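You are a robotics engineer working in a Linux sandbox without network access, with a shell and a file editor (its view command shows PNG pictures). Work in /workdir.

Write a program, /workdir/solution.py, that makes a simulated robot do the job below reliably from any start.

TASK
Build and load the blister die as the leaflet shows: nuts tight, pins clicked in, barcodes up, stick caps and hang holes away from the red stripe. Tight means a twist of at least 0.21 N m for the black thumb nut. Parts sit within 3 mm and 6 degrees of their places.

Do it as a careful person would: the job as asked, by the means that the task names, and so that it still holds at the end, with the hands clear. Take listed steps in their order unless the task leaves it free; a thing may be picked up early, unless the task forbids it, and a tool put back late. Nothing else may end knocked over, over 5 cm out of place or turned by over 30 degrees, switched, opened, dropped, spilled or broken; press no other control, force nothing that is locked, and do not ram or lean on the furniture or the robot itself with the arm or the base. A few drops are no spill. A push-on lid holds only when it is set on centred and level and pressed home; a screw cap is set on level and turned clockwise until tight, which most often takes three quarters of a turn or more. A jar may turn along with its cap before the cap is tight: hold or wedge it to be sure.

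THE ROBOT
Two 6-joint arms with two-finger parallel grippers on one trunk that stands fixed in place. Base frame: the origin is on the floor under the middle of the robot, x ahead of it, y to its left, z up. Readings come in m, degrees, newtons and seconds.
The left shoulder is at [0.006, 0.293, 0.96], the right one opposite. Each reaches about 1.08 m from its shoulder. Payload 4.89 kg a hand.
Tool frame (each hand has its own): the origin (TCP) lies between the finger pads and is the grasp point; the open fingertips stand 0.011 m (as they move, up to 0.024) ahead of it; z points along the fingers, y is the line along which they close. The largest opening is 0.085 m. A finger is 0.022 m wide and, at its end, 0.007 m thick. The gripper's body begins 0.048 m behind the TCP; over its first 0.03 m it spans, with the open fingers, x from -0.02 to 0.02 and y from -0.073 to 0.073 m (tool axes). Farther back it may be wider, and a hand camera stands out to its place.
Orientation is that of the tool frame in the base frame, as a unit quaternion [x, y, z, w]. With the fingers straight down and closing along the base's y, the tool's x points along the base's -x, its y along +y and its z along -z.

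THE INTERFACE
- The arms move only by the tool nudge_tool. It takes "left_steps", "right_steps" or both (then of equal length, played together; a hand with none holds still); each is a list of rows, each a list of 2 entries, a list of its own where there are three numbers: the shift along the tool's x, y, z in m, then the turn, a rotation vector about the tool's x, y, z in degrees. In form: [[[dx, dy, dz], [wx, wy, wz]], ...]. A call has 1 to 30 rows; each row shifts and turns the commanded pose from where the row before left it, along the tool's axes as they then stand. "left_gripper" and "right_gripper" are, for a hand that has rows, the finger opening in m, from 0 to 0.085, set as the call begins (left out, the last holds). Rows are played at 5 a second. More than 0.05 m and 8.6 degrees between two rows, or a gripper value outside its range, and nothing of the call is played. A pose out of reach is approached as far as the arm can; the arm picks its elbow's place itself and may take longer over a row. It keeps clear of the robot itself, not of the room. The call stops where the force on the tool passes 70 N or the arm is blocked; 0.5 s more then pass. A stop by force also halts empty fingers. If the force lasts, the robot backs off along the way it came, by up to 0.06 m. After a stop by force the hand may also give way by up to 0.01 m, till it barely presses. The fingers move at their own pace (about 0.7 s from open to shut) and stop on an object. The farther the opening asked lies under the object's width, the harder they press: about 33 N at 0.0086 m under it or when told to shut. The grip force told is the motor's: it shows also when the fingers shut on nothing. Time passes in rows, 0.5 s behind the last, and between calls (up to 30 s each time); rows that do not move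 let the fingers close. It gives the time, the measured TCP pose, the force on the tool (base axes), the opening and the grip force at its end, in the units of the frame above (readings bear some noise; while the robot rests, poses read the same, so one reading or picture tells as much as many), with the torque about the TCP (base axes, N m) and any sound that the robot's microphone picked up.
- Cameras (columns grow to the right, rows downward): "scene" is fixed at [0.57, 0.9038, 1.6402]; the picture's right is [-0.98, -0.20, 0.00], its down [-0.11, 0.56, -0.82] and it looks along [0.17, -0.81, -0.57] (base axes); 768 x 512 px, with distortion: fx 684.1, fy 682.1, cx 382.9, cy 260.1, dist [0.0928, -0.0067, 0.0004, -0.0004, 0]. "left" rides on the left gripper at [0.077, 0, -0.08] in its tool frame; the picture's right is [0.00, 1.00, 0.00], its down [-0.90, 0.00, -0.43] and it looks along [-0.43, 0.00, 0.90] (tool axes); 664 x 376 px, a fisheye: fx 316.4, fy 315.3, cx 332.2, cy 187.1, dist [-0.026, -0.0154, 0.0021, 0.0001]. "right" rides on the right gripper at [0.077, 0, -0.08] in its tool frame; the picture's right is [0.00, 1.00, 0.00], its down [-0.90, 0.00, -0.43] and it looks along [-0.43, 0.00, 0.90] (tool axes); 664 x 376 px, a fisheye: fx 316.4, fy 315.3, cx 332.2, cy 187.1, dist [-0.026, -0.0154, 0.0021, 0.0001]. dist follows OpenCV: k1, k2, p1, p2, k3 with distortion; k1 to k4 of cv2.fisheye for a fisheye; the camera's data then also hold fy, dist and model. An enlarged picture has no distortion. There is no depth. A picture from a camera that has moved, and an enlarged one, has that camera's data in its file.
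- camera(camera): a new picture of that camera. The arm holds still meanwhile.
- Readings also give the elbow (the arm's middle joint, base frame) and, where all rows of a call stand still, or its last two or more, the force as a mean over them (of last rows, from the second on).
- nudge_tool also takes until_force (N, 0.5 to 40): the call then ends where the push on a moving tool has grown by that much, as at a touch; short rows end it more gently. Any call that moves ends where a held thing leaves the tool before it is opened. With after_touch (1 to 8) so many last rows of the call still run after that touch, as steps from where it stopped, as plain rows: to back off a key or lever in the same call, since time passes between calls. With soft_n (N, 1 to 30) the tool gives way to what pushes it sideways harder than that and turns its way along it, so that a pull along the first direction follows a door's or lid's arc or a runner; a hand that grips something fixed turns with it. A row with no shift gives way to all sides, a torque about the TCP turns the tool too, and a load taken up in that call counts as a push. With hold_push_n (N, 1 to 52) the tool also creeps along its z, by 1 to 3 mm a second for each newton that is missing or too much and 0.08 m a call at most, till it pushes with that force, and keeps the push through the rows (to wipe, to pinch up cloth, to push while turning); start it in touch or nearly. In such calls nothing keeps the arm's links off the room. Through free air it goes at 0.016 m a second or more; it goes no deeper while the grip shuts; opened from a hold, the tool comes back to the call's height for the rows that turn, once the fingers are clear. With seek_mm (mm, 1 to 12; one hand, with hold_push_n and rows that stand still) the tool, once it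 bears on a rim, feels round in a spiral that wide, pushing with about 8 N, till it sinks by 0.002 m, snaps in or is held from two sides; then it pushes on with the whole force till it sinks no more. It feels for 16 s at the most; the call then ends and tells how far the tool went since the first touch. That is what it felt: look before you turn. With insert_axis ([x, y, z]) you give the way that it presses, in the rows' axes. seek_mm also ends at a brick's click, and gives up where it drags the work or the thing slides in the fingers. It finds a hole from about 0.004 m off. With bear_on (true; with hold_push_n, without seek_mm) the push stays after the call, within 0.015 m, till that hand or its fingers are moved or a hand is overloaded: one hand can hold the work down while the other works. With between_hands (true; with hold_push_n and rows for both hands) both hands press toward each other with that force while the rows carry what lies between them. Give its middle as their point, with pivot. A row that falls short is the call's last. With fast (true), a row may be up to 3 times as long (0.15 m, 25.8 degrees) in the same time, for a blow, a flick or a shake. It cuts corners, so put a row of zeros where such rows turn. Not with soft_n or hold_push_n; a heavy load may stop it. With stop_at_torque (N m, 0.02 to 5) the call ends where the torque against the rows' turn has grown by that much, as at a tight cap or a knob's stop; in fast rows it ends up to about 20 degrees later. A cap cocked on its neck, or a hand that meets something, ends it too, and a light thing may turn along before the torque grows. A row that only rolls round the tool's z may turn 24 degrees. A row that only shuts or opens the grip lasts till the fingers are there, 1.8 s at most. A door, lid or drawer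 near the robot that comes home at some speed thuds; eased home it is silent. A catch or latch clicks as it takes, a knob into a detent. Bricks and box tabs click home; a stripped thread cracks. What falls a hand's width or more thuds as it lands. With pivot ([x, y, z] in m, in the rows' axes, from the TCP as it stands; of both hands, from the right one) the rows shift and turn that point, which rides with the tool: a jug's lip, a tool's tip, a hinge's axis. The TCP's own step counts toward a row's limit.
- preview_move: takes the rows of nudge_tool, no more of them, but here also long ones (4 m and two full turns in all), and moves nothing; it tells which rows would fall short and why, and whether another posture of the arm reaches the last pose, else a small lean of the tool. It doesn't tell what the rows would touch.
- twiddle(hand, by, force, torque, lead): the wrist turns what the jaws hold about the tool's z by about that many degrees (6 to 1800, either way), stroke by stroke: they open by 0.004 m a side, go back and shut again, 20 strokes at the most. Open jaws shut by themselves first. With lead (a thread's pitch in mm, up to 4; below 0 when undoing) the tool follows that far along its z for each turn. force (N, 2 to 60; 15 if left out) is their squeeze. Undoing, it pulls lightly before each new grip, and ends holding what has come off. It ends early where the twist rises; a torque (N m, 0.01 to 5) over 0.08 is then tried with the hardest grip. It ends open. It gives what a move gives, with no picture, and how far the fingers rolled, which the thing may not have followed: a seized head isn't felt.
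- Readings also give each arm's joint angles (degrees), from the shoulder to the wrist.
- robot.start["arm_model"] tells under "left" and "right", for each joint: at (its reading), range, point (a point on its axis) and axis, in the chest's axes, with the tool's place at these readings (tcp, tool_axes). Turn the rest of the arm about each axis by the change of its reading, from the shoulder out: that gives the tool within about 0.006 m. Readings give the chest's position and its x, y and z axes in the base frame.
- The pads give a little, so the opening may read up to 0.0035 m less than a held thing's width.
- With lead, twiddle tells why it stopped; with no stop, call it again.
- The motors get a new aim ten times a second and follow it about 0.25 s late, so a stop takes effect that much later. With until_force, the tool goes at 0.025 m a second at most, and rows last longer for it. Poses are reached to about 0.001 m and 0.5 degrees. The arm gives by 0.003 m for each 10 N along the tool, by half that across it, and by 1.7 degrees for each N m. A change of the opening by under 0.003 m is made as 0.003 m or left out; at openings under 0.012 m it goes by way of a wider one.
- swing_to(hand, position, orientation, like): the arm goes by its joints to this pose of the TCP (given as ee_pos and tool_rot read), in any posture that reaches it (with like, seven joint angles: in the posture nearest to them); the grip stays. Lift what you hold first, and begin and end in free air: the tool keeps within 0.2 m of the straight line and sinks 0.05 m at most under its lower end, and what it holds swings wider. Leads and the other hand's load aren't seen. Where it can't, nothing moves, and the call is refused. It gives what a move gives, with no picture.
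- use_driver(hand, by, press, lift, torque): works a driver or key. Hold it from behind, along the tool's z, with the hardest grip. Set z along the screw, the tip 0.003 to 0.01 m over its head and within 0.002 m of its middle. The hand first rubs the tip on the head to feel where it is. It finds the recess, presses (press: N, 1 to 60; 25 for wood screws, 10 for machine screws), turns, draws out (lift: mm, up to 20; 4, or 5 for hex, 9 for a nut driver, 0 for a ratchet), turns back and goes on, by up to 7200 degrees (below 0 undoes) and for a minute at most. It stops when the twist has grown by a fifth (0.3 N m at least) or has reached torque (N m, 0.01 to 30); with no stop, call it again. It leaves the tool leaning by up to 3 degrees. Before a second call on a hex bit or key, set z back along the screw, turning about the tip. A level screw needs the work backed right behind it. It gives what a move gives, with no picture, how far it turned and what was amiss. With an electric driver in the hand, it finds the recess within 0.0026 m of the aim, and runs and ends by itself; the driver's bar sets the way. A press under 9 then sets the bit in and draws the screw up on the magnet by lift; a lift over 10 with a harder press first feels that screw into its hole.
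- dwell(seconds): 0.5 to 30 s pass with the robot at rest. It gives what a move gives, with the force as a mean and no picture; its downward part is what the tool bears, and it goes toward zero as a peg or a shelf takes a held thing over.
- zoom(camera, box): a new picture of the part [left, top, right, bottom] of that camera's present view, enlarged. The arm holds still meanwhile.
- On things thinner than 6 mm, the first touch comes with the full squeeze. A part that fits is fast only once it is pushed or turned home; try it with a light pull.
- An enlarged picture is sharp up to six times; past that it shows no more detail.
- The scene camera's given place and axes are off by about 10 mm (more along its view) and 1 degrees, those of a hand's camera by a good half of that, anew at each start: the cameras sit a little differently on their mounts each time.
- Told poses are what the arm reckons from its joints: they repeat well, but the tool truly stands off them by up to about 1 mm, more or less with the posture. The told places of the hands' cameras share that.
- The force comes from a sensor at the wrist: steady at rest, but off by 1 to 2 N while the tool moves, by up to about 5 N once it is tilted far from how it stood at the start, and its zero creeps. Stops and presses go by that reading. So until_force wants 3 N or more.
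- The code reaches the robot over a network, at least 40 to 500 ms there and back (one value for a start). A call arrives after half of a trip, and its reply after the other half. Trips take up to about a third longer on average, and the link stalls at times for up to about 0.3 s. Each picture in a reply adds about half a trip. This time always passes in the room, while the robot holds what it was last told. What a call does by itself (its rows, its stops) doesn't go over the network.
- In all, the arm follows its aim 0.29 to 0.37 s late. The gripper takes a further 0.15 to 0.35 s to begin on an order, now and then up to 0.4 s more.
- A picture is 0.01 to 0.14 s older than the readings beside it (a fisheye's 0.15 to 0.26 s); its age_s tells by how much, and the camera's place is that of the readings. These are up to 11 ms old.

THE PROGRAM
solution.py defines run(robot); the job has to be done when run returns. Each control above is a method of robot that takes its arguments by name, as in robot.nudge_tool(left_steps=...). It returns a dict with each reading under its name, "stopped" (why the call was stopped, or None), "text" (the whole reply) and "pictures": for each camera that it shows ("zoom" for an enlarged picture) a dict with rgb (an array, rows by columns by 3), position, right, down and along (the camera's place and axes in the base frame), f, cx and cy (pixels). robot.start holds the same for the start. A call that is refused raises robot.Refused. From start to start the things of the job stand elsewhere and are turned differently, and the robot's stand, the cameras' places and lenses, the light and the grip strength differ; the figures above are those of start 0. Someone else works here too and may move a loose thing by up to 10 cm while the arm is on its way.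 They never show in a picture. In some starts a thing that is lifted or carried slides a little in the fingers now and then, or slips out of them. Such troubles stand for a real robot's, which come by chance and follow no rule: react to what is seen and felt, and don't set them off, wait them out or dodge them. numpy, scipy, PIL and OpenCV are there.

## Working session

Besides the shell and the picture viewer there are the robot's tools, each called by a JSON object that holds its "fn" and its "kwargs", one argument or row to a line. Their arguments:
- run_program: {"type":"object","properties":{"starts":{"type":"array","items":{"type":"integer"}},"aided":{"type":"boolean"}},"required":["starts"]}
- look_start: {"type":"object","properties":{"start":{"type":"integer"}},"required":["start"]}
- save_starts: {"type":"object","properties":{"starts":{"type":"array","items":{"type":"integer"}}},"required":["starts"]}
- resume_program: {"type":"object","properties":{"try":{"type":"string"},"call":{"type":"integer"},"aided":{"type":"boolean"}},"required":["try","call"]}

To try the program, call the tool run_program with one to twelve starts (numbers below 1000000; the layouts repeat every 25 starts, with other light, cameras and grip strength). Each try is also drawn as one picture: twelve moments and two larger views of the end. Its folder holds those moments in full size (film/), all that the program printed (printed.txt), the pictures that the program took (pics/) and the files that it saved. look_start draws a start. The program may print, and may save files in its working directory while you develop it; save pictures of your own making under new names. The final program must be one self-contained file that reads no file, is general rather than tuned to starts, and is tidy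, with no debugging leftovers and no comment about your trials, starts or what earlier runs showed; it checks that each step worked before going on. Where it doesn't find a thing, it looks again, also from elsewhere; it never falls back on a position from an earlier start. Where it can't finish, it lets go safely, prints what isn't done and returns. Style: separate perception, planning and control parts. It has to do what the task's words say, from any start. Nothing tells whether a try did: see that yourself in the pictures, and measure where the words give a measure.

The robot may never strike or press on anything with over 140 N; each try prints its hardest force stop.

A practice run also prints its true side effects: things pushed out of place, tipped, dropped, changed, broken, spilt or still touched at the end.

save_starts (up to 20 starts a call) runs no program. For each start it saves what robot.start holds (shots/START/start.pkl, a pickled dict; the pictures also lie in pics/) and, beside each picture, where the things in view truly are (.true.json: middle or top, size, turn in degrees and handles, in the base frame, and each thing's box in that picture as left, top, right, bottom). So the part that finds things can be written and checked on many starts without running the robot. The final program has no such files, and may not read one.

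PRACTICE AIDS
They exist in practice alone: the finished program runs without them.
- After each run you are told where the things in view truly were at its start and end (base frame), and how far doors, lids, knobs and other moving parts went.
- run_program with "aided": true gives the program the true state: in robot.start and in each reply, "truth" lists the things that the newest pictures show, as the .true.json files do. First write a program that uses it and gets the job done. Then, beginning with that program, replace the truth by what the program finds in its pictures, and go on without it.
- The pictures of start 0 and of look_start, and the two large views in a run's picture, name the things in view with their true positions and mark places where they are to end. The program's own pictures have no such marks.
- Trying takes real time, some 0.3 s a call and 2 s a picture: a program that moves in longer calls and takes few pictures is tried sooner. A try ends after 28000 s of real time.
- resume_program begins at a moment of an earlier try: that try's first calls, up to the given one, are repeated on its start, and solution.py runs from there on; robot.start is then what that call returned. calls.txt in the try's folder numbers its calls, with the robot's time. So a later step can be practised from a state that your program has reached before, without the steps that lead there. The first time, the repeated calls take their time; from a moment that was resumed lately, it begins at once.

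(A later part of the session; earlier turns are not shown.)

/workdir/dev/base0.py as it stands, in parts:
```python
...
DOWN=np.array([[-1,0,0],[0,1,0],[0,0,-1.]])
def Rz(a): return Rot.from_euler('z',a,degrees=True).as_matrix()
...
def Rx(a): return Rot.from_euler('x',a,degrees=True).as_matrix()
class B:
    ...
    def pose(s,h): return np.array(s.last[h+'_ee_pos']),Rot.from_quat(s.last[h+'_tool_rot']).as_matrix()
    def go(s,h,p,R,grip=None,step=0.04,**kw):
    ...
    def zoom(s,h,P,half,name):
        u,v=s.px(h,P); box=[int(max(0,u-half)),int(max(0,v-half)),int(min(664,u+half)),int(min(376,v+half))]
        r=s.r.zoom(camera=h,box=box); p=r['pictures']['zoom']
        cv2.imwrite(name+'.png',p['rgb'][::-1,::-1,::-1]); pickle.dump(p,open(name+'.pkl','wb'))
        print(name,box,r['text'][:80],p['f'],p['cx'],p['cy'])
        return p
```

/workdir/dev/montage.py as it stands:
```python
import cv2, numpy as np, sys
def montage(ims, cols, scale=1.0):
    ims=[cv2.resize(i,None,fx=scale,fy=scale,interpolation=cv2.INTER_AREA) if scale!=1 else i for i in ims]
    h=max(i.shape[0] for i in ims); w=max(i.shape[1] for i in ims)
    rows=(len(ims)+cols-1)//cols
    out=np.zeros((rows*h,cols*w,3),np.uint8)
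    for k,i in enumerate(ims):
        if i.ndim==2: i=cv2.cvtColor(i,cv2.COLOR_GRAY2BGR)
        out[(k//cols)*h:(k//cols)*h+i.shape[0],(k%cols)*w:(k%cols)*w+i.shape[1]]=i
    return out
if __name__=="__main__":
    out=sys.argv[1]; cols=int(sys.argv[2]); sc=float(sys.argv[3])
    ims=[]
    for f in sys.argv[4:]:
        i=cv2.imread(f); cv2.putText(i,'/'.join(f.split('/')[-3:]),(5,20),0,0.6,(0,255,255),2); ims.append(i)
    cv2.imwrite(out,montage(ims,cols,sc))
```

```bash
cd /workdir; cat dev/base0.py > solution.py; cat >> solution.py <<'EOF'
import time
def run(robot):
    b=B(robot)
    def show(tag,h='right'):
        p,R=b.pose(h); print(tag,b.last['time'],np.round(p*1000,1),np.round(Rot.from_matrix(R@DOWN.T).as_rotvec(degrees=True),2),b.last[h+'_grip_width'],b.last[h+'_wrist_force'])
    b.go('right',[0.62,-0.22,1.0],DOWN); show('arrive')
    for i in range(2):
        b.last=robot.dwell(seconds=0.5); show('dwell')
    for i in range(2):
        b.last=robot.nudge_tool(right_steps=[[[0,0,0],[0,0,0]]]); show('zero')
    for i in range(4):
        b.last=robot.nudge_tool(right_steps=[[[0,0.0003,0],[0,0,0]]]); show('+0.3y')
    for i in range(3):
        b.last=robot.nudge_tool(right_steps=[[[0,-0.0003,0],[0,0,0]]]); show('-0.3y')
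    for i in range(3):
        b.last=robot.nudge_tool(right_steps=[[[0,0,0.001],[0,0,0]]]); show('-1z')
    for i in range(3):
        b.go('right',[0.62,-0.22,1.0],DOWN); show('fix')
    # left camera looks level at the right gripper from the left
    R=Rx(-64.5)@Rz(-90)@DOWN
    print(R)
    b.go('left',[0.62,0.10,1.03],Rz(-90)@DOWN)
    b.go('left',[0.62,0.03,1.04],R)
    b.zoom('left',[0.62,-0.22,1.08],170,'g_side_all')
    b.zoom('left',[0.62,-0.22,1.01],65,'g_side')
    b.go('right',[0.62,-0.22,1.0],DOWN,grip=0.012)
    b.zoom('left',[0.62,-0.22,1.01],65,'g_side12')
    b.go('right',[0.62,-0.22,1.0],Rz(90)@DOWN)
    for g in (0.012,0.0,0.03,0.058,0.085):
        b.go('right',[0.62,-0.22,1.0],Rz(90)@DOWN,grip=g); b.last=robot.dwell(seconds=1.0); show('g')
        b.zoom('left',[0.62,-0.22,1.04],110,'g_front%d'%(g*1000))
    b.zoom('left',[0.62,-0.22,1.08],170,'g_front_all')
EOF
```

```text
(no output)
```

{"fn": "run_program", "kwargs": {
  "starts": [0],
  "aided": true
}}

```text
start 0: the program ran to its end; ended at 53 s after 41 calls; force stops 0; side effects: none; picture: runs/006_start0/film.png
truly, at the start (base frame, m): nest board middle [0.942, 0.108, 0.765], turned -98.0 degrees; riser bar middle [0.671, 0.084, 0.752], turned -11.0 degrees; trial blister middle [0.755, -0.412, 0.755], turned -88.0 degrees; trial glue stick middle [0.689, -0.732, 0.752], turned 140.0 degrees; trial card middle [0.982, -0.337, 0.758], turned -78.0 degrees; riser bar middle [0.777, 0.095, 0.752], turned -168.0 degrees; trial blister middle [0.72, -0.588, 0.755], turned 18.0 degrees; trial glue stick middle [0.907, -0.65, 0.752], turned 134.0 degrees; trial card middle [0.919, -0.485, 0.758], turned -62.0 degrees; guide pin middle [0.676, -0.031, 0.746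], turned 145.0 degrees; guide pin middle [0.787, -0.331, 0.746], turned 34.0 degrees; guide pin middle [0.647, -0.344, 0.746], turned 108.0 degrees; guide pin middle [0.754, -0.106, 0.746], turned -105.0 degrees; guide pin middle [0.729, -0.065, 0.746], turned 152.0 degrees; guide pin middle [0.994, -0.184, 0.746], turned 170.0 degrees; black thumb nut middle [0.797, -0.015, 0.748], turned 172.0 degrees
truly, at the end (base frame, m): nest board middle [0.942, 0.108, 0.765], turned -98.0 degrees; riser bar middle [0.671, 0.084, 0.752], turned -11.0 degrees; trial blister middle [0.755, -0.412, 0.755], turned -88.0 degrees; trial glue stick middle [0.689, -0.732, 0.752], turned 140.0 degrees; trial card middle [0.982, -0.337, 0.758], turned -78.0 degrees; riser bar middle [0.777, 0.095, 0.752], turned -168.0 degrees; trial blister middle [0.72, -0.588, 0.755], turned 18.0 degrees; trial glue stick middle [0.907, -0.65, 0.752], turned 134.0 degrees; trial card middle [0.919, -0.485, 0.758], turned -62.0 degrees; guide pin middle [0.676, -0.031, 0.746], turned 145.0 degrees; guide pin middle [0.787, -0.331, 0.746], turned 34.0 degrees; guide pin middle [0.647, -0.344, 0.746], turned 108.0 degrees; guide pin middle [0.754, -0.106, 0.746], turned -105.0 degrees; guide pin middle [0.729, -0.065, 0.746], turned 152.0 degrees; guide pin middle [0.994, -0.184, 0.746], turned 170.0 degrees; black thumb nut middle [0.797, -0.015, 0.748], turned 172.0 degrees
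000e+00  0.00000000e+00]
 [ 4.30511097e-01  9.55926664e-17 -9.02585284e-01]
 [-9.02585284e-01 -2.00414193e-16 -4.30511097e-01]]
go left [0.62 0.1  1.03] -> [0.6197, 0.1002, 1.0293] None [17.7, 20.5, 0.0, 82.3, 102.6, 90.0, -72.3] [1.0, -0.1, -0.4] 0.0853
go left [0.62 0.03 1.04] -> [0.62, 0.0295, 1.0407] None [3.8, 20.8, 0.0, 104.4, 133.0, 25.7, -81.7] [1.5, -0.7, -0.7] 0.0853
g_side_all [162, 82, 502, 376] 1.45 times; it has an f, cx and cy of its own 459.7 332.3 237.1
g_side [267, 125, 397, 255] 4.93 times; it has an f, cx and cy of its own 1561.2 332.9 316.5
go right [ 0.62 -0.22  1.  ] -> [0.6204, -0.22, 0.9995] None [6.6, 14.9, 0.0, 94.3, 109.2, 90.0, 6.6] [0.0, 0.1, -0.1] 0.0122
g_side12 [267, 126, 397, 256] 4.93 times; it has an f, cx and cy of its own 1559.5 332.9 311.3
go right [ 0.62 -0.22  1.  ] -> [0.6207, -0.22, 0.9998] None [6.6, 15.0, 0.0, 94.1, 109.0, 89.9, -83.5] [-0.2, -0.4, -0.3] 0.0122
go right [ 0.62 -0.22  1.  ] -> [0.6195, -0.2202, 0.9999] None [6.6, 14.8, 0.0, 94.3, 109.1, 89.9, -83.4] [0.2, 0.1, -0.5] 0.0122
g 36.5 [ 619.6 -220.2  999.9] [ 0.13  0.   89.84] 0.0122 [0.2, 0.0, -0.3]
g_front12 [223, 107, 443, 327] 2.66 times; it has an f, cx and cy of its own 841.1 329.0 234.7
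go right [ 0.62 -0.22  1.  ] -> [0.6196, -0.2202, 0.9999] None [6.6, 14.8, 0.0, 94.3, 109.1, 89.9, -83.4] [0.3, 0.1, -0.3] 0.0
g 40.4 [ 619.6 -220.2  999.9] [ 0.13  0.   89.84] 0.0 [0.4, 0.1, -0.4]
g_front0 [223, 107, 443, 327] 2.66 times; it has an f, cx and cy of its own 841.1 329.0 234.7
go right [ 0.62 -0.22  1.  ] -> [0.6203, -0.2191, 0.9999] None [6.8, 14.8, 0.0, 94.6, 109.8, 90.3, -83.6] [0.1, 0.4, -0.8] 0.0299
g 44.4 [ 620.3 -219.1 1000. ] [-0.64 -0.13 90.32] 0.0299 [0.1, 0.4, -0.9]
g_front30 [223, 107, 443, 327] 2.66 times; it has an f, cx and cy of its own 841.1 329.0 234.7
go right [ 0.62 -0.22  1.  ] -> [0.6195, -0.2205, 0.9999] None [6.5, 14.8, 0.0, 94.3, 109.1, 89.9, -83.4] [0.1, -0.6, -0.5] 0.058
g 48.4 [ 619.5 -220.4  999.9] [ 0.13  0.   89.84] 0.058 [-0.2, -0.5, -0.5]
g_front58 [223, 107, 443, 327] 2.66 times; it has an f, cx and cy of its own 841.1 329.0 234.7
go right [ 0.62 -0.22  1.  ] -> [0.6205, -0.2202, 1.0] None [6.5, 15.0, 0.0, 94.2, 109.0, 89.9, -83.4] [0.4, -0.1, -0.3] 0.085
g 52.4 [ 620.5 -220.2 1000. ] [ 0.13  0.   89.84] 0.085 [0.3, 0.1, -0.5]
g_front85 [223, 107, 443, 327] 2.66 times; it has an f, cx and cy of its own 841.1 329.0 234.7
g_front_all [163, 82, 503, 376] 1.45 times; it has an f, cx and cy of its own 459.7 329.7 236.9
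```

```bash
cd /workdir; ls runs; cat runs/006_start0/printed.txt | head -24 | cut -c1-150
```

```text
003_start0
004_start0
005_start0
006_start0
go right [ 0.62 -0.22  1.  ] -> [0.6201, -0.2196, 0.9994] None [6.7, 15.0, 0.0, 94.2, 109.1, 90.1, 6.7] [0.3, 0.4, -0.7] 0.0853
arrive 2.2 [ 620.1 -219.6  999.4] [-0.11  0.11  0.11] 0.0853 [0.3, 0.4, -0.7]
dwell 3.5 [ 620.2 -219.9  999.8] [0.   0.   0.11] 0.0853 [0.0, -0.2, -0.5]
dwell 4.8 [ 620.2 -219.9  999.8] [0.   0.   0.11] 0.0853 [-0.1, 0.0, -0.6]
zero 5.9 [ 620.2 -219.9  999.8] [0.   0.   0.11] 0.0853 [-0.1, 0.3, -0.6]
zero 7.0 [ 620.2 -219.9  999.8] [0.   0.   0.11] 0.0853 [-0.2, -0.1, -0.4]
+0.3y 8.0 [ 620.2 -219.9  999.8] [0.   0.   0.11] 0.0853 [0.1, -0.1, -0.5]
+0.3y 9.1 [ 620.2 -219.9  999.8] [0.   0.   0.11] 0.0853 [-0.2, 0.0, -0.6]
+0.3y 10.2 [ 619.8 -218.5  999.8] [0.   0.   0.11] 0.0853 [-0.1, 0.2, -0.6]
+0.3y 11.3 [ 619.9 -218.6  999.8] [0.   0.   0.11] 0.0853 [0.0, 0.0, -0.6]
-0.3y 12.4 [ 619.8 -218.6  999.8] [0.   0.   0.11] 0.0853 [0.0, 0.3, -0.5]
-0.3y 13.5 [ 620.3 -219.7  999.8] [0.   0.   0.11] 0.0853 [0.0, 0.5, -0.3]
-0.3y 14.6 [ 620.3 -219.7  999.8] [0.   0.   0.11] 0.0853 [0.0, 0.6, -0.4]
-1z 15.7 [ 620.2 -219.8  998.9] [0.   0.   0.11] 0.0853 [0.1, 0.5, -0.2]
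-1z 16.9 [ 620.3 -219.8  997.9] [0.   0.   0.11] 0.0853 [-0.5, 0.4, -0.2]
-1z 18.0 [ 620.3 -219.8  996.7] [0.   0.   0.11] 0.0853 [-0.2, 0.5, -0.1]
go right [ 0.62 -0.22  1.  ] -> [0.6203, -0.2195, 0.9999] None [6.6, 14.9, 0.0, 94.2, 109.2, 90.0, 6.6] [0.0, 0.2, -0.2] 0.0853
fix 19.1 [ 620.3 -219.5  999.9] [0.   0.   0.11] 0.0853 [0.0, 0.2, -0.2]
go right [ 0.62 -0.22  1.  ] -> [0.6194, -0.2201, 0.9997] None [6.6, 14.8, 0.0, 94.4, 109.2, 90.0, 7.1] [0.0, 0.3, 0.0] 0.0853
fix 20.2 [ 619.4 -220.1  999.7] [ 0.    0.   -0.46] 0.0853 [0.0, 0.3, 0.0]
go right [ 0.62 -0.22  1.  ] -> [0.6203, -0.2199, 0.9999] None [6.6, 14.9, 0.0, 94.2, 109.1, 90.0, 6.6] [-0.1, 0.4, 0.0] 0.0853
fix 21.3 [ 620.3 -219.9  999.9] [0.   0.   0.11] 0.0853 [-0.1, 0.4, 0.0]
[[-2.22044605e-16  1.00000000e+00  0.00000000e+00]
 [ 4.30511097e-01  9.55926664e-17 -9.02585284e-01]
```

```bash
cd /workdir; python3 dev/montage.py out/a.png 3 0.85 runs/006_start0/g_{side_all,side,front_all,front0,front12,front58}.png
```

```text
(no output)
```

View /workdir/out/a.png

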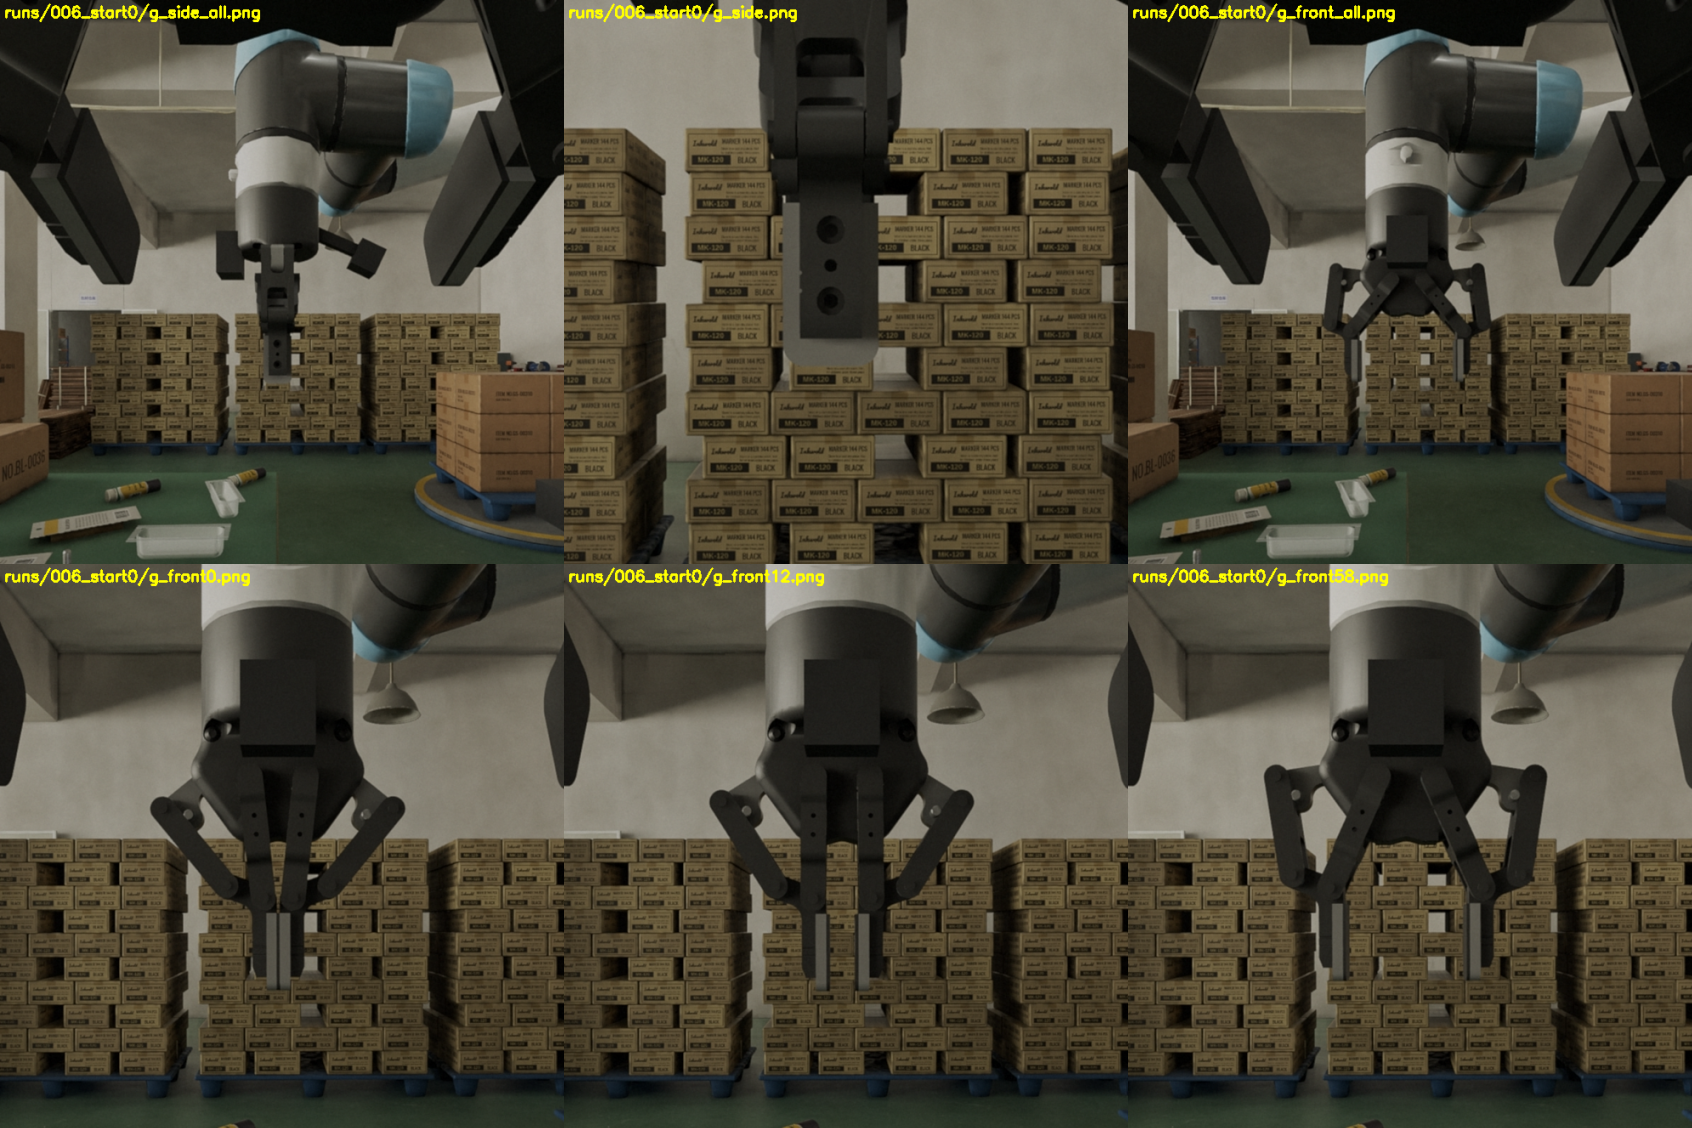

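```bash
cd /workdir; python3 - <<'EOF'
import pickle, numpy as np
np.set_printoptions(precision=4,suppress=True,linewidth=200)
for s in (0,1,2,3,7,12,20):
    st=pickle.load(open(f'shots/{s}/start.pkl','rb'))
    for h in ('left','right'):
        p=st['pictures'][h]; m=st['arm_model'][h]; T=np.array(m['tool_axes'])
        print(s,h,T@(p['position']-st[h+'_ee_pos']),T@p['along'],T@p['right'],p['f'],p['fy'],p['cx'],p['cy'],p['dist'],p['rgb'].shape,m['point'][0])
EOF
```

```text
0 left [ 0.0766 -0.0001 -0.0794] [-0.4309  0.0015  0.9024] [ 0.002   1.     -0.0007] 316.4 315.3 332.2 187.1 [-0.026  -0.0154  0.0021  0.0001] (376, 664, 3) [0.06, 0.42, 0.0]
0 right [ 0.0765  0.0003 -0.0798] [-0.4313  0.0013  0.9022] [ 0.002   1.     -0.0005] 316.4 315.3 332.2 187.1 [-0.026  -0.0154  0.0021  0.0001] (376, 664, 3) [0.06, -0.42, 0.0]
1 left [ 0.0765 -0.0006 -0.0796] [-0.4295 -0.0023  0.903 ] [-0.0017  1.      0.0018] 316.4 315.3 332.2 187.1 [-0.026  -0.0154  0.0021  0.0001] (376, 664, 3) [0.06, 0.42, 0.0]
1 right [ 0.0762 -0.0001 -0.0798] [-0.4295 -0.0023  0.9031] [-0.0014  1.      0.0019] 316.4 315.3 332.2 187.1 [-0.026  -0.0154  0.0021  0.0001] (376, 664, 3) [0.06, -0.42, 0.0]
2 left [ 0.0769 -0.0002 -0.0798] [-0.431  -0.0013  0.9023] [0.0004 1.     0.0016] 316.4 315.3 332.2 187.1 [-0.026  -0.0154  0.0021  0.0001] (376, 664, 3) [0.06, 0.42, 0.0]
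2 right [ 0.0771 -0.0005 -0.0799] [-0.4309 -0.0011  0.9024] [0.0002 1.     0.0013] 316.4 315.3 332.2 187.1 [-0.026  -0.0154  0.0021  0.0001] (376, 664, 3) [0.06, -0.42, 0.0]
3 left [ 0.0769  0.0003 -0.0796] [-0.4312  0.0002  0.9023] [-0.0002  1.     -0.0003] 316.4 315.3 332.2 187.1 [-0.026  -0.0154  0.0021  0.0001] (376, 664, 3) [0.06, 0.42, 0.0]
3 right [ 0.0773  0.0001 -0.0797] [-0.4309  0.0003  0.9023] [-0.      1.     -0.0004] 316.4 315.3 332.2 187.1 [-0.026  -0.0154  0.0021  0.0001] (376, 664, 3) [0.06, -0.42, 0.0]
7 left [ 0.0768  0.0004 -0.0795] [-0.4308  0.0006  0.9025] [ 0.0011  1.     -0.0003] 316.4 315.3 332.2 187.1 [-0.026  -0.0154  0.0021  0.0001] (376, 664, 3) [0.06, 0.42, 0.0]
7 right [ 0.0774  0.0004 -0.08  ] [-0.4311  0.0007  0.9023] [ 0.0016  1.     -0.0001] 316.4 315.3 332.2 187.1 [-0.026  -0.0154  0.0021  0.0001] (376, 664, 3) [0.06, -0.42, 0.0]
12 left [ 0.0768 -0.0004 -0.0796] [-0.4294  0.0002  0.9031] [ 0.0003  1.     -0.0002] 316.4 315.3 332.2 187.1 [-0.026  -0.0154  0.0021  0.0001] (376, 664, 3) [0.06, 0.42, 0.0]
12 right [ 0.0766  0.0001 -0.0797] [-0.4296  0.0004  0.903 ] [ 0.0004  1.     -0.0003] 316.4 315.3 332.2 187.1 [-0.026  -0.0154  0.0021  0.0001] (376, 664, 3) [0.06, -0.42, 0.0]
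20 left [ 0.0773 -0.0003 -0.0798] [-0.4285 -0.0008  0.9036] [-0.0003  1.      0.0007] 316.4 315.3 332.2 187.1 [-0.026  -0.0154  0.0021  0.0001] (376, 664, 3) [0.06, 0.42, 0.0]
20 right [ 0.0773 -0.0005 -0.0796] [-0.4284 -0.0012  0.9035] [-0.0007  1.      0.001 ] 316.4 315.3 332.2 187.1 [-0.026  -0.0154  0.0021  0.0001] (376, 664, 3) [0.06, -0.42, 0.0]
```

```bash
mkdir -p /workdir/dev/src /workdir/dev/exp; cd /workdir/dev; cat > src/00_header.py <<'EOF'
"""Builds and loads the blister die.

The file has five parts: geometry, perception, planning, control and the job.
Lengths are in metres and angles in degrees, in the robot's base frame.
"""
from dataclasses import dataclass, field, replace

import cv2
import numpy as np
from scipy import ndimage
from scipy.optimize import least_squares
from scipy.spatial.transform import Rotation

EOF
cat > src/10_geometry.py <<'EOF'

# ----------------------------------------------------------------------------
# Geometry
# ----------------------------------------------------------------------------

MM = 0.001
TABLE = 0.740
UP = np.array([0.0, 0.0, 1.0])
HAND_DOWN = np.diag([-1.0, 1.0, -1.0])


def vec(*values):
    return np.array(values, float)


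def unit(v):
    return v / np.linalg.norm(v)


def wrap(angle, period=360.0):
    return (angle + period / 2) % period - period / 2


def heading(angle):
    return vec(np.cos(np.radians(angle)), np.sin(np.radians(angle)), 0.0)


def bearing(v):
    return float(np.degrees(np.arctan2(v[1], v[0])))


def turn(rotvec):
    return Rotation.from_rotvec(rotvec, degrees=True).as_matrix()


def turn_of(R):
    return Rotation.from_matrix(R).as_rotvec(degrees=True)


def spin(angle):
    return turn(UP * angle)


@dataclass(frozen=True, eq=False)
class Pose:
    """A rigid placement; `a @ b` chains two, and `a(points)` maps points."""
    p: np.ndarray
    R: np.ndarray

    @staticmethod
    def level(x, y, z, yaw=0.0):
        return Pose(vec(x, y, z), spin(yaw))

    def __matmul__(self, other):
        return Pose(self.p + self.R @ other.p, self.R @ other.R)

    def __call__(self, points):
        return np.asarray(points) @ self.R.T + self.p

    @property
    def inv(self):
        return Pose(-self.R.T @ self.p, self.R.T)

    @property
    def yaw(self):
        return bearing(self.R[:, 0])

    @property
    def lean(self):
        return float(np.degrees(np.arccos(min(1.0, abs(self.R[2, 2])))))

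    def shifted(self, shift):
        return Pose(self.p + shift, self.R)

    def raised(self, height):
        return self.shifted(UP * height)

    def at_height(self, z):
        return self.raised(z - self.p[2])

    def backed(self, distance):
        return self.shifted(-distance * self.R[:, 2])

    def gap(self, other):
        """Distance and angle to another pose."""
        return np.linalg.norm(self.p - other.p), np.linalg.norm(turn_of(self.R.T @ other.R))


def hand_pose(p, yaw=0.0, tilt=0.0):
    """Fingers down, the camera behind the heading `yaw`, the fingertips swung ahead by `tilt`."""
    return Pose(np.asarray(p, float), spin(yaw) @ turn(vec(0, -tilt, 0)) @ HAND_DOWN)

EOF
cat > src/20_camera.py <<'EOF'

# ----------------------------------------------------------------------------
# Perception: pictures
# ----------------------------------------------------------------------------

class Picture:
    """An enlarged (pinhole) hand-camera picture, with the place it was taken from."""

    def __init__(self, data, lens, opening):
        self.rgb = data["rgb"]
        self.f, self.centre = data["f"], vec(data["cx"], data["cy"])
        self.lens, self.opening = lens, opening
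        self.tool = Lens.told_pose(data) @ lens.told.inv

    @property
    def pose(self):
        return self.tool @ self.lens.mount

    def project(self, points, pose=None):
        q = (pose or self.pose).inv(points)
        return q[..., :2] / np.maximum(q[..., 2:], 1e-4) * self.f + self.centre

    def on_plane(self, pixels, z):
        pixels = (np.asarray(pixels, float) - self.centre) / self.f
        pose = self.pose
        rays = np.concatenate([pixels, np.ones_like(pixels[..., :1])], -1) @ pose.R.T
        return pose.p + rays * ((z - pose.p[2]) / rays[..., 2:])


class Lens:
    """A hand camera: its told mount, the mount found by calibration, and its fisheye."""

    def __init__(self, start, side):
        data, model = start["pictures"][side], start["arm_model"][side]
        axes = Rotation.from_matrix(np.array(model["tool_axes"]).T).as_matrix()
        self.told = Pose(np.array(start[side + "_ee_pos"]), axes).inv @ self.told_pose(data)
        self.mount = self.told
        self.focal, self.centre = vec(data["f"], data["fy"]), vec(data["cx"], data["cy"])
        self.dist, self.size = np.asarray(data["dist"]), vec(*data["rgb"].shape[1::-1])

    @staticmethod
    def told_pose(data):
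        axes = np.stack([data["right"], data["down"], data["along"]], 1)
        return Pose(np.array(data["position"]), Rotation.from_matrix(axes).as_matrix())

    def box_round(self, tool, points, least=56):
        """The square part of the fisheye view that shows `points` when the hand is at `tool`."""
        q = (tool @ self.mount).inv(np.atleast_2d(points))
        r = np.maximum(np.hypot(q[:, 0], q[:, 1]), 1e-9)
        theta = np.arctan2(r, q[:, 2])
        bent = theta * np.polyval([*self.dist[::-1], 1.0], theta ** 2)
        pixels = q[:, :2] * (bent / r)[:, None] * self.focal + self.centre
        low, high = pixels.min(0), pixels.max(0)
        half = np.minimum(max((high - low).max(), least), self.size) / 2
        middle = np.clip((low + high) / 2, half, self.size - half)
        return [int(round(v)) for v in (*(middle - half), *(middle + half))]

EOF
cat > src/50_kin.py <<'EOF'

# ----------------------------------------------------------------------------
# Planning: reach
# ----------------------------------------------------------------------------

class Reach:
    """Closed-form reach of one arm."""
    STRETCH, ROLL_LIMIT = 0.817, 175.0
    WRIST_ASIDE, WRIST_AHEAD, TOOL_LENGTH = 0.134, 0.100, 0.242

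    def __init__(self, start, side):
        self.sign = 1.0 if side == "right" else -1.0
        self.base = np.array(start["arm_model"][side]["point"][0]) + start["chest position"]

    def solve(self, tool):
        """Shoulder-to-wrist distance, the wrist's roll (counter-clockwise from above), the arm's bearing."""
        axis = tool.R[:, 2]
        wrist = tool.p - self.TOOL_LENGTH * axis - self.base
        aside = np.degrees(np.arcsin(min(1.0, self.WRIST_ASIDE / np.hypot(*wrist[:2]))))
        swing = bearing(wrist) - self.sign * aside
        link = unit(np.cross(axis, heading(swing + 90)))
        elbow_line = wrist - self.WRIST_AHEAD * link
        ahead = -tool.R[:, 0]
        roll = np.degrees(np.arctan2(np.cross(ahead, link) @ axis, link @ ahead))
        return np.hypot(elbow_line @ heading(swing), elbow_line[2]), roll, swing

    def margin(self, tool):
        """How far the pose lies inside the arm's reach; negative outside it or past the wrist's stop."""
        stretch, roll, _ = self.solve(tool)
        return min(self.STRETCH - stretch, (self.ROLL_LIMIT - abs(roll)) * 2 * MM)

    def split(self, tool):
        """An orientation as a lean from straight down and a yaw that doesn't wrap at the wrist's stop."""
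        axis = tool.R[:, 2]
        hinge = np.cross(-UP, axis)
        lean = hinge / max(np.linalg.norm(hinge), 1e-9) * np.degrees(np.arctan2(np.linalg.norm(hinge), -axis[2]))
        yaw = bearing((turn(-lean) @ tool.R @ HAND_DOWN)[:, 0])
        _, roll, swing = self.solve(tool)
        return lean, swing + roll + wrap(yaw - swing - roll)

    def line(self, start, end, fractions):
        """Poses along a straight move, turning the way round that the wrist allows."""
        (lean0, yaw0), (lean1, yaw1) = self.split(start), self.split(end)
        return [Pose(start.p + t * (end.p - start.p),
                     turn(lean0 + t * (lean1 - lean0)) @ spin(yaw0 + t * (yaw1 - yaw0)) @ HAND_DOWN)
                for t in fractions]

EOF
cat > src/70_control.py <<'EOF'

# ----------------------------------------------------------------------------
# Control
# ----------------------------------------------------------------------------

class Trouble(Exception):
    """A step went wrong in a way that another attempt may mend."""


class Arm:
    """One arm with its gripper and camera."""
    ROW_TIME, ROW_SHIFT, ROW_TURN, ROWS = 0.2, 0.048, 8.3, 30

    def __init__(self, robot, side):
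        self.robot, self.side = robot, side
        self.reach, self.lens = Reach(robot.start, side), Lens(robot.start, side)
        self.reply = robot.start
        self.aim = self.pose

    def read(self, name):
        return self.reply[f"{self.side}_{name}"]

    @property
    def pose(self):
        return Pose(np.array(self.read("ee_pos")), Rotation.from_quat(self.read("tool_rot")).as_matrix())

    @property
    def opening(self):
        return self.read("grip_width")

    @property
    def force(self):
        return np.array(self.read("wrist_force"))

    def play(self, poses, opening=None, rest=0, **options):
        """Runs through the poses, one a row; returns why it was stopped, or None."""
        poses = list(poses)
        poses += (poses[-1:] or [self.aim]) * rest
        while poses:
            batch, poses = poses[:self.ROWS], poses[self.ROWS:]
            steps = [a.inv @ b for a, b in zip([self.aim] + batch, batch)]
            call = {self.side + "_steps": [[s.p.tolist(), turn_of(s.R).tolist()] for s in steps]}
            if opening is not None:
                call[self.side + "_gripper"] = float(np.clip(opening, 0.0, 0.085))
                opening = None
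            self.reply = self.robot.nudge_tool(**call, **options)
            self.aim = batch[-1]
            if self.reply["stopped"]:
                self.aim = self.pose
                return self.reply["stopped"]
        return None

    def rows(self, start, end, speed):
        """The rows of a straight move."""
        (lean0, yaw0), (lean1, yaw1) = self.reach.split(start), self.reach.split(end)
        angle = np.hypot(np.linalg.norm(lean1 - lean0), yaw1 - yaw0)
        shift = np.linalg.norm(end.p - start.p)
        count = int(np.ceil(max(shift / min(self.ROW_SHIFT, speed * self.ROW_TIME), angle / self.ROW_TURN, 1e-6)))
        while True:
            poses = self.reach.line(start, end, np.arange(1, count + 1) / count)
            if max(a.gap(b)[1] for a, b in zip([start] + poses, poses)) <= self.ROW_TURN + 0.2:
                return poses
            count += 1

    def move(self, *waypoints, speed=0.24, **options):
        poses = [self.aim]
        for waypoint in waypoints:
            poses += self.rows(poses[-1], waypoint, speed)
        return self.play(poses[1:], **options)

    def look(self, points=None, least=56):
        """An enlarged picture round `points`; without them, the widest square one."""
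        if points is None:
            points, least = (self.aim @ self.lens.mount)(UP), self.lens.size[1]
        reply = self.robot.zoom(camera=self.side, box=self.lens.box_round(self.aim, points, least))
        return Picture(reply["pictures"]["zoom"], self.lens, self.opening)

EOF
cat > build.sh <<'EOF'
#!/bin/bash
# usage: build.sh [experiment file]
cd /workdir/dev
cat src/*.py > /workdir/dev/lib.py
cp lib.py /workdir/solution.py
if [ -n "$1" ]; then for f in "$@"; do cat $f >> /workdir/solution.py; done; fi
python3 -m py_compile /workdir/solution.py && echo built $(wc -l < /workdir/solution.py) lines
EOF
chmod +x build.sh
cat > exp/dbg.py <<'EOF'

import pickle, time
np.set_printoptions(precision=4, suppress=True, linewidth=200)
def keep(pic, name, **extra):
    ok, buf = cv2.imencode('.png', pic.rgb[..., ::-1])
    pickle.dump(dict(png=buf, f=pic.f, centre=pic.centre, tool=(pic.tool.p, pic.tool.R), told=(pic.lens.told.p, pic.lens.told.R), mount=(pic.lens.mount.p, pic.lens.mount.R), opening=pic.opening, **extra), open(name + '.pk', 'wb'))
    return pic
def state(arm, tag=''):
    d = arm.pose.p - arm.aim.p
    print(f"{tag} t={arm.reply['time']} p={arm.pose.p*1000} d={d*1000} dr={turn_of(arm.pose.R@arm.aim.R.T).round(2)} w={arm.opening} g={arm.read('finger_force')} F={arm.force} T={arm.read('ft_torque')} stop={arm.reply['stopped']}")
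    extra = [l for l in arm.reply['text'].split('\n') if not l.startswith(('time', 'left', 'right', 'chest', 'truth'))]
    if extra: print('   >>', extra)
def truth(robot, side='right'):
    return robot.camera(camera='scene')['truth']
EOF
cat > exp/survey.py <<'EOF'
def run(robot):
    L, R = Arm(robot, 'left'), Arm(robot, 'right')
    for i,(x,y) in enumerate([(0.66,0.14),(0.86,0.14)]):
        L.move(hand_pose([x,y,1.04],0,-10), rest=1); keep(L.look(),f'sl{i}')
    L.move(hand_pose([0.5,0.42,1.05]))
    for i,(x,y) in enumerate([(0.62,-0.62),(0.84,-0.62),(0.84,-0.24),(0.62,-0.24)]):
        R.move(hand_pose([x,y,1.04],0,-10), rest=1); keep(R.look(),f'sr{i}'); state(R)
EOF
./build.sh exp/dbg.py exp/survey.py
```

```text
built 307 lines
```

{"fn": "run_program", "kwargs": {
  "starts": [1,2,3]
}}

```text
start 1: the program ran to its end; ended at 16 s after 13 calls; force stops 0; side effects: none; picture: runs/007_start1/film.png
truly, at the start (base frame, m): nest board middle [0.91, 0.158, 0.765], turned -101.0 degrees; riser bar middle [0.664, 0.093, 0.752], turned -179.0 degrees; trial blister middle [0.732, -0.403, 0.755], turned -93.0 degrees; trial glue stick middle [0.739, -0.578, 0.752], turned -116.0 degrees; trial card middle [0.959, -0.365, 0.758], turned -87.0 degrees; riser bar middle [0.743, 0.168, 0.752], turned -13.0 degrees; trial blister middle [0.739, -0.496, 0.755], turned -92.0 degrees; trial glue stick middle [0.748, -0.681, 0.752], turned -30.0 degrees; trial card middle [0.913, -0.454, 0.758], turned -85.0 degrees; guide pin middle [0.724, 0.019, 0.746], turned 95.0 degrees; guide pin middle [0.767, -0.069, 0.746], turned -159.0 degrees; guide pin middle [0.807, -0.006, 0.746], turned -42.0 degrees; guide pin middle [0.755, -0.313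, 0.746], turned 100.0 degrees; guide pin middle [0.7, -0.032, 0.746], turned -67.0 degrees; guide pin middle [0.866, -0.592, 0.746], turned 169.0 degrees; black thumb nut middle [0.757, -0.226, 0.748], turned -94.0 degrees
truly, at the end (base frame, m): nest board middle [0.91, 0.158, 0.765], turned -101.0 degrees; riser bar middle [0.664, 0.093, 0.752], turned -179.0 degrees; trial blister middle [0.732, -0.403, 0.755], turned -93.0 degrees; trial glue stick middle [0.739, -0.578, 0.752], turned -116.0 degrees; trial card middle [0.959, -0.365, 0.758], turned -87.0 degrees; riser bar middle [0.743, 0.168, 0.752], turned -13.0 degrees; trial blister middle [0.739, -0.496, 0.755], turned -92.0 degrees; trial glue stick middle [0.748, -0.681, 0.752], turned -30.0 degrees; trial card middle [0.913, -0.454, 0.758], turned -85.0 degrees; guide pin middle [0.724, 0.019, 0.746], turned 95.0 degrees; guide pin middle [0.767, -0.069, 0.746], turned -159.0 degrees; guide pin middle [0.807, -0.006, 0.746], turned -42.0 degrees; guide pin middle [0.755, -0.313, 0.746], turned 100.0 degrees; guide pin middle [0.7, -0.032, 0.746], turned -67.0 degrees; guide pin middle [0.866, -0.592, 0.746], turned 169.0 degrees; black thumb nut middle [0.757, -0.226, 0.748], turned -94.0 degrees
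 t=8.7 p=[ 620.3 -619.5 1040. ] d=[0.3 0.5 0. ] dr=[-0.11 -0.13  0.01] w=0.0851 g=0.2 F=[-0.7  0.7  0. ] T=[-0.1, -0.08, 0.03] stop=None
 t=10.9 p=[ 840.  -618.9 1039.5] d=[ 0.   1.1 -0.5] dr=[-0.11 -0.13  0.01] w=0.0851 g=0.0 F=[-0.7  0.1 -0.3] T=[-0.03, -0.08, 0.02] stop=None
 t=13.8 p=[ 839.4 -239.  1039.4] d=[-0.6  1.  -0.6] dr=[-0.   -0.02 -0.  ] w=0.0851 g=0.1 F=[-0.6  0.2 -0.3] T=[-0.02, -0.08, -0.01] stop=None
 t=15.9 p=[ 619.6 -239.9 1040. ] d=[-0.4  0.1  0. ] dr=[ 0.11 -0.02 -0.01] w=0.0851 g=0.0 F=[-0.1  0.5 -0.3] T=[-0.07, -0.01, 0.02] stop=None

start 2: the program ran to its end; ended at 17 s after 13 calls; force stops 0; side effects: none; picture: runs/007_start2/film.png
truly, at the start (base frame, m): nest board middle [0.838, 0.086, 0.765], turned -97.0 degrees; riser bar middle [0.627, 0.047, 0.752], turned 23.0 degrees; trial blister middle [0.7, -0.458, 0.755], turned -92.0 degrees; trial glue stick middle [0.712, -0.603, 0.752], turned -86.0 degrees; trial card middle [0.891, -0.438, 0.758], turned -80.0 degrees; riser bar middle [0.7, 0.08, 0.752], turned 0.0 degrees; trial blister middle [0.736, -0.539, 0.755], turned -85.0 degrees; trial glue stick middle [0.795, -0.715, 0.752], turned -152.0 degrees; trial card middle [0.953, -0.59, 0.758], turned -80.0 degrees; guide pin middle [0.963, -0.122, 0.746], turned 76.0 degrees; guide pin middle [0.699, -0.033, 0.746], turned 75.0 degrees; guide pin middle [0.599, -0.103, 0.746], turned -130.0 degrees; guide pin middle [0.928, -0.268, 0.746], turned -27.0 degrees; guide pin middle [0.646, -0.387, 0.746], turned -50.0 degrees; guide pin middle [0.709, -0.168, 0.746], turned 155.0 degrees; black thumb nut middle [0.711, -0.105, 0.748], turned 45.0 degrees
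truly, at the end (base frame, m): nest board middle [0.838, 0.086, 0.765], turned -97.0 degrees; riser bar middle [0.627, 0.047, 0.752], turned 23.0 degrees; trial blister middle [0.7, -0.458, 0.755], turned -92.0 degrees; trial glue stick middle [0.712, -0.603, 0.752], turned -86.0 degrees; trial card middle [0.891, -0.438, 0.758], turned -80.0 degrees; riser bar middle [0.7, 0.08, 0.752], turned 0.0 degrees; trial blister middle [0.736, -0.539, 0.755], turned -85.0 degrees; trial glue stick middle [0.795, -0.715, 0.752], turned -152.0 degrees; trial card middle [0.953, -0.59, 0.758], turned -80.0 degrees; guide pin middle [0.963, -0.122, 0.746], turned 76.0 degrees; guide pin middle [0.699, -0.033, 0.746], turned 75.0 degrees; guide pin middle [0.599, -0.103, 0.746], turned -130.0 degrees; guide pin middle [0.928, -0.268, 0.746], turned -27.0 degrees; guide pin middle [0.646, -0.387, 0.746], turned -50.0 degrees; guide pin middle [0.709, -0.168, 0.746], turned 155.0 degrees; black thumb nut middle [0.711, -0.105, 0.748], turned 45.0 degrees
 t=9.2 p=[ 619.7 -619.4 1039.8] d=[-0.3  0.6 -0.2] dr=[-0.   -0.13 -0.  ] w=0.0851 g=0.0 F=[-0.2 -0.2  0.1] T=[0.03, -0.03, -0.01] stop=None
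 t=11.6 p=[ 840.2 -619.2 1039.3] d=[ 0.2  0.8 -0.7] dr=[-0.11 -0.13  0.01] w=0.0851 g=0.1 F=[ 0.  -0.2  0.1] T=[0.05, -0.02, -0.02] stop=None
 t=14.5 p=[ 839.8 -239.5 1040.2] d=[-0.2  0.5  0.2] dr=[-0.11 -0.13  0.01] w=0.0851 g=0.1 F=[-0.1 -0.5 -0.3] T=[0.08, -0.04, 0.0] stop=None
 t=16.8 p=[ 620.4 -239.9 1039.9] d=[ 0.4  0.1 -0.1] dr=[ 0.   -0.13  0.  ] w=0.0851 g=0.1 F=[-0.4 -0.4 -0.6] T=[0.06, -0.06, -0.01] stop=None

start 3: the program ran to its end; ended at 23 s after 13 calls; force stops 0; side effects: none; picture: runs/007_start3/film.png
truly, at the start (base frame, m): nest board middle [0.901, 0.131, 0.765], turned -91.0 degrees; riser bar middle [0.691, 0.172, 0.752], turned 7.0 degrees; trial blister middle [0.766, -0.411, 0.755], turned -74.0 degrees; trial glue stick middle [0.649, -0.388, 0.752], turned 167.0 degrees; trial card middle [0.934, -0.402, 0.758], turned -95.0 degrees; riser bar middle [0.755, 0.044, 0.752], turned -8.0 degrees; trial blister middle [0.903, -0.714, 0.755], turned 119.0 degrees; trial glue stick middle [0.725, -0.598, 0.752], turned -174.0 degrees; trial card middle [0.845, -0.541, 0.758], turned -73.0 degrees; guide pin middle [0.643, -0.018, 0.746], turned -84.0 degrees; guide pin middle [0.761, -0.082, 0.746], turned 177.0 degrees; guide pin middle [0.96, -0.31, 0.746], turned -56.0 degrees; guide pin middle [0.687, 0.06, 0.746], turned -126.0 degrees; guide pin middle [0.919, -0.061, 0.746], turned 131.0 degrees; guide pin middle [0.755, -0.216, 0.746], turned 141.0 degrees; black thumb nut middle [0.805, -0.064, 0.748], turned -174.0 degrees
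truly, at the end (base frame, m): nest board middle [0.901, 0.131, 0.765], turned -91.0 degrees; riser bar middle [0.691, 0.172, 0.752], turned 7.0 degrees; trial blister middle [0.766, -0.411, 0.755], turned -74.0 degrees; trial glue stick middle [0.649, -0.388, 0.752], turned 167.0 degrees; trial card middle [0.934, -0.402, 0.758], turned -95.0 degrees; riser bar middle [0.755, 0.044, 0.752], turned -8.0 degrees; trial blister middle [0.903, -0.714, 0.755], turned 119.0 degrees; trial glue stick middle [0.725, -0.598, 0.752], turned -174.0 degrees; trial card middle [0.845, -0.541, 0.758], turned -73.0 degrees; guide pin middle [0.643, -0.018, 0.746], turned -84.0 degrees; guide pin middle [0.761, -0.082, 0.746], turned 177.0 degrees; guide pin middle [0.96, -0.31, 0.746], turned -56.0 degrees; guide pin middle [0.687, 0.06, 0.746], turned -126.0 degrees; guide pin middle [0.919, -0.061, 0.746], turned 131.0 degrees; guide pin middle [0.755, -0.216, 0.746], turned 141.0 degrees; black thumb nut middle [0.805, -0.064, 0.748], turned -174.0 degrees
 t=11.9 p=[ 619.6 -620.2 1039.6] d=[-0.4 -0.2 -0.4] dr=[ 0.23 -0.02 -0.02] w=0.0852 g=0.2 F=[-0.5 -1.4 -0.5] T=[0.18, -0.05, -0.02] stop=None
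 t=15.0 p=[ 840.  -620.  1040.4] d=[0.  0.  0.4] dr=[ 0.11 -0.02 -0.01] w=0.0852 g=0.1 F=[-0.5 -0.6 -0.4] T=[0.09, -0.06, 0.01] stop=None
 t=18.7 p=[ 839.8 -240.4 1039.8] d=[-0.2 -0.4 -0.2] dr=[ 0.11 -0.02 -0.01] w=0.0852 g=0.1 F=[-0.3 -1.  -0.5] T=[0.13, -0.04, 0.0] stop=None
 t=21.7 p=[ 619.9 -239.9 1040.1] d=[-0.1  0.1  0.1] dr=[ 0.11 -0.13 -0.01] w=0.0852 g=0.0 F=[-0.1 -0.3 -0.3] T=[0.06, -0.02, -0.01] stop=None
```

```bash
cd /workdir; ls -la --time-style=full-iso runs/ | tail -4; ls -la --time-style=full-iso runs/*start1/ runs/*start3/
```

```text
drwxr-xr-x 4 agent agent 4096 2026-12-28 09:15:54.977039023 +0000 006_start0
drwxr-xr-x 4 agent agent 4096 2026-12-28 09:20:06.165049618 +0000 007_start1
drwxr-xr-x 4 agent agent 4096 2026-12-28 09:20:07.361049668 +0000 007_start2
drwxr-xr-x 4 agent agent 4096 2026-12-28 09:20:13.537049929 +0000 007_start3
runs/007_start1/:
total 4076
drwxr-xr-x 4 agent agent    4096 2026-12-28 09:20:06.165049618 +0000 .
drwxr-xr-x 9 agent agent    4096 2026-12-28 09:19:05.385047054 +0000 ..
-rw-r--r-- 1 agent agent     221 1970-01-01 00:00:00.000000000 +0000 calls.txt
drwxr-xr-x 2 agent agent    4096 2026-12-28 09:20:06.121049616 +0000 film
-rw-r--r-- 1 agent agent 1105338 1970-01-01 00:00:00.000000000 +0000 film.png
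drwxr-xr-x 2 agent agent    4096 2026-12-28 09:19:52.246970759 +0000 pics
-rw-r--r-- 1 agent agent     564 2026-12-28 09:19:52.328421587 +0000 printed.txt
-rw-r--r-- 1 agent agent  451024 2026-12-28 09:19:13.031874350 +0000 sl0.pk
-rw-r--r-- 1 agent agent  491000 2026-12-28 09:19:18.865588163 +0000 sl1.pk
-rw-r--r-- 1 agent agent   12037 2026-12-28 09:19:05.391303015 +0000 solution.py
-rw-r--r-- 1 agent agent  469454 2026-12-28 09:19:30.861330843 +0000 sr0.pk
-rw-r--r-- 1 agent agent  538512 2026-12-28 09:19:36.835414986 +0000 sr1.pk
-rw-r--r-- 1 agent agent  572819 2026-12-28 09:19:45.883351627 +0000 sr2.pk
-rw-r--r-- 1 agent agent  498188 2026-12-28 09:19:52.328421587 +0000 sr3.pk

runs/007_start3/:
total 4924
drwxr-xr-x 4 agent agent    4096 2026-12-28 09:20:13.537049929 +0000 .
drwxr-xr-x 9 agent agent    4096 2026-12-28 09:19:05.385047054 +0000 ..
-rw-r--r-- 1 agent agent     223 1970-01-01 00:00:00.000000000 +0000 calls.txt
drwxr-xr-x 2 agent agent    4096 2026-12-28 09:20:13.513049928 +0000 film
-rw-r--r-- 1 agent agent 1250109 1970-01-01 00:00:00.000000000 +0000 film.png
drwxr-xr-x 2 agent agent    4096 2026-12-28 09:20:02.280183925 +0000 pics
-rw-r--r-- 1 agent agent     562 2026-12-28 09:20:02.325204717 +0000 printed.txt
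-rw-r--r-- 1 agent agent  575100 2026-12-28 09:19:12.790866568 +0000 sl0.pk
-rw-r--r-- 1 agent agent  601230 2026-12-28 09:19:19.837114468 +0000 sl1.pk
-rw-r--r-- 1 agent agent   12037 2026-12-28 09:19:03.210062995 +0000 solution.py
-rw-r--r-- 1 agent agent  610357 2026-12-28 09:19:36.806798695 +0000 sr0.pk
-rw-r--r-- 1 agent agent  646632 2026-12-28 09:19:44.793678248 +0000 sr1.pk
-rw-r--r-- 1 agent agent  680002 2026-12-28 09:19:55.197561479 +0000 sr2.pk
-rw-r--r-- 1 agent agent  623934 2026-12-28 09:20:02.325204717 +0000 sr3.pk
```

```bash
cd /workdir/dev; cat > tools.py <<'EOF'
import sys, pickle, glob, json, re, cv2, numpy as np
sys.path.insert(0,'/workdir/dev')
import lib
from lib import *
from montage import montage
np.set_printoptions(precision=4, suppress=True, linewidth=200)
class FakeLens: pass
def load(path, lens=None):
    d=pickle.load(open(path,'rb'))
    p=Picture.__new__(Picture)
    p.rgb=np.ascontiguousarray(cv2.imdecode(d['png'],1)[...,::-1]); p.f=d['f']; p.centre=d['centre']; p.tool=Pose(*d['tool']); p.opening=d['opening']
    if lens is None:
        lens=FakeLens(); lens.told=Pose(*d['told']); lens.mount=Pose(*d['mount'])
    p.lens=lens; p.extra=d
    return p
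def things(s):
    seen={}
    for c in ('scene','left','right'):
        for t in json.load(open(f'/workdir/shots/{s%25}/pics/000_{c}.true.json'))['things']:
            seen[(t['name'],tuple(t['centre']))]=t
    return list(seen.values())
def ortho(pic,x0,x1,y0,y1,z,res):
    xs=np.arange(x1,x0,-res); ys=np.arange(y1,y0,-res)
    X,Y=np.meshgrid(xs,ys,indexing='ij')
    uv=pic.project(np.stack([X,Y,np.full_like(X,z)],-1)).astype(np.float32)
    return cv2.remap(pic.rgb,uv[...,0],uv[...,1],cv2.INTER_LINEAR)
def save(name,rgb): cv2.imwrite('/workdir/out/'+name,rgb[...,::-1] if rgb.ndim==3 else rgb)
EOF
python3 - <<'EOF'
from tools import *
ims=[load(f'/workdir/runs/007_start3/{n}.pk').rgb[::-1,::-1] for n in ('sl1','sr2','sr1','sl0','sr3','sr0')]
save('a.png',montage(ims,3,0.8))
EOF
```

```text
(no output)
```

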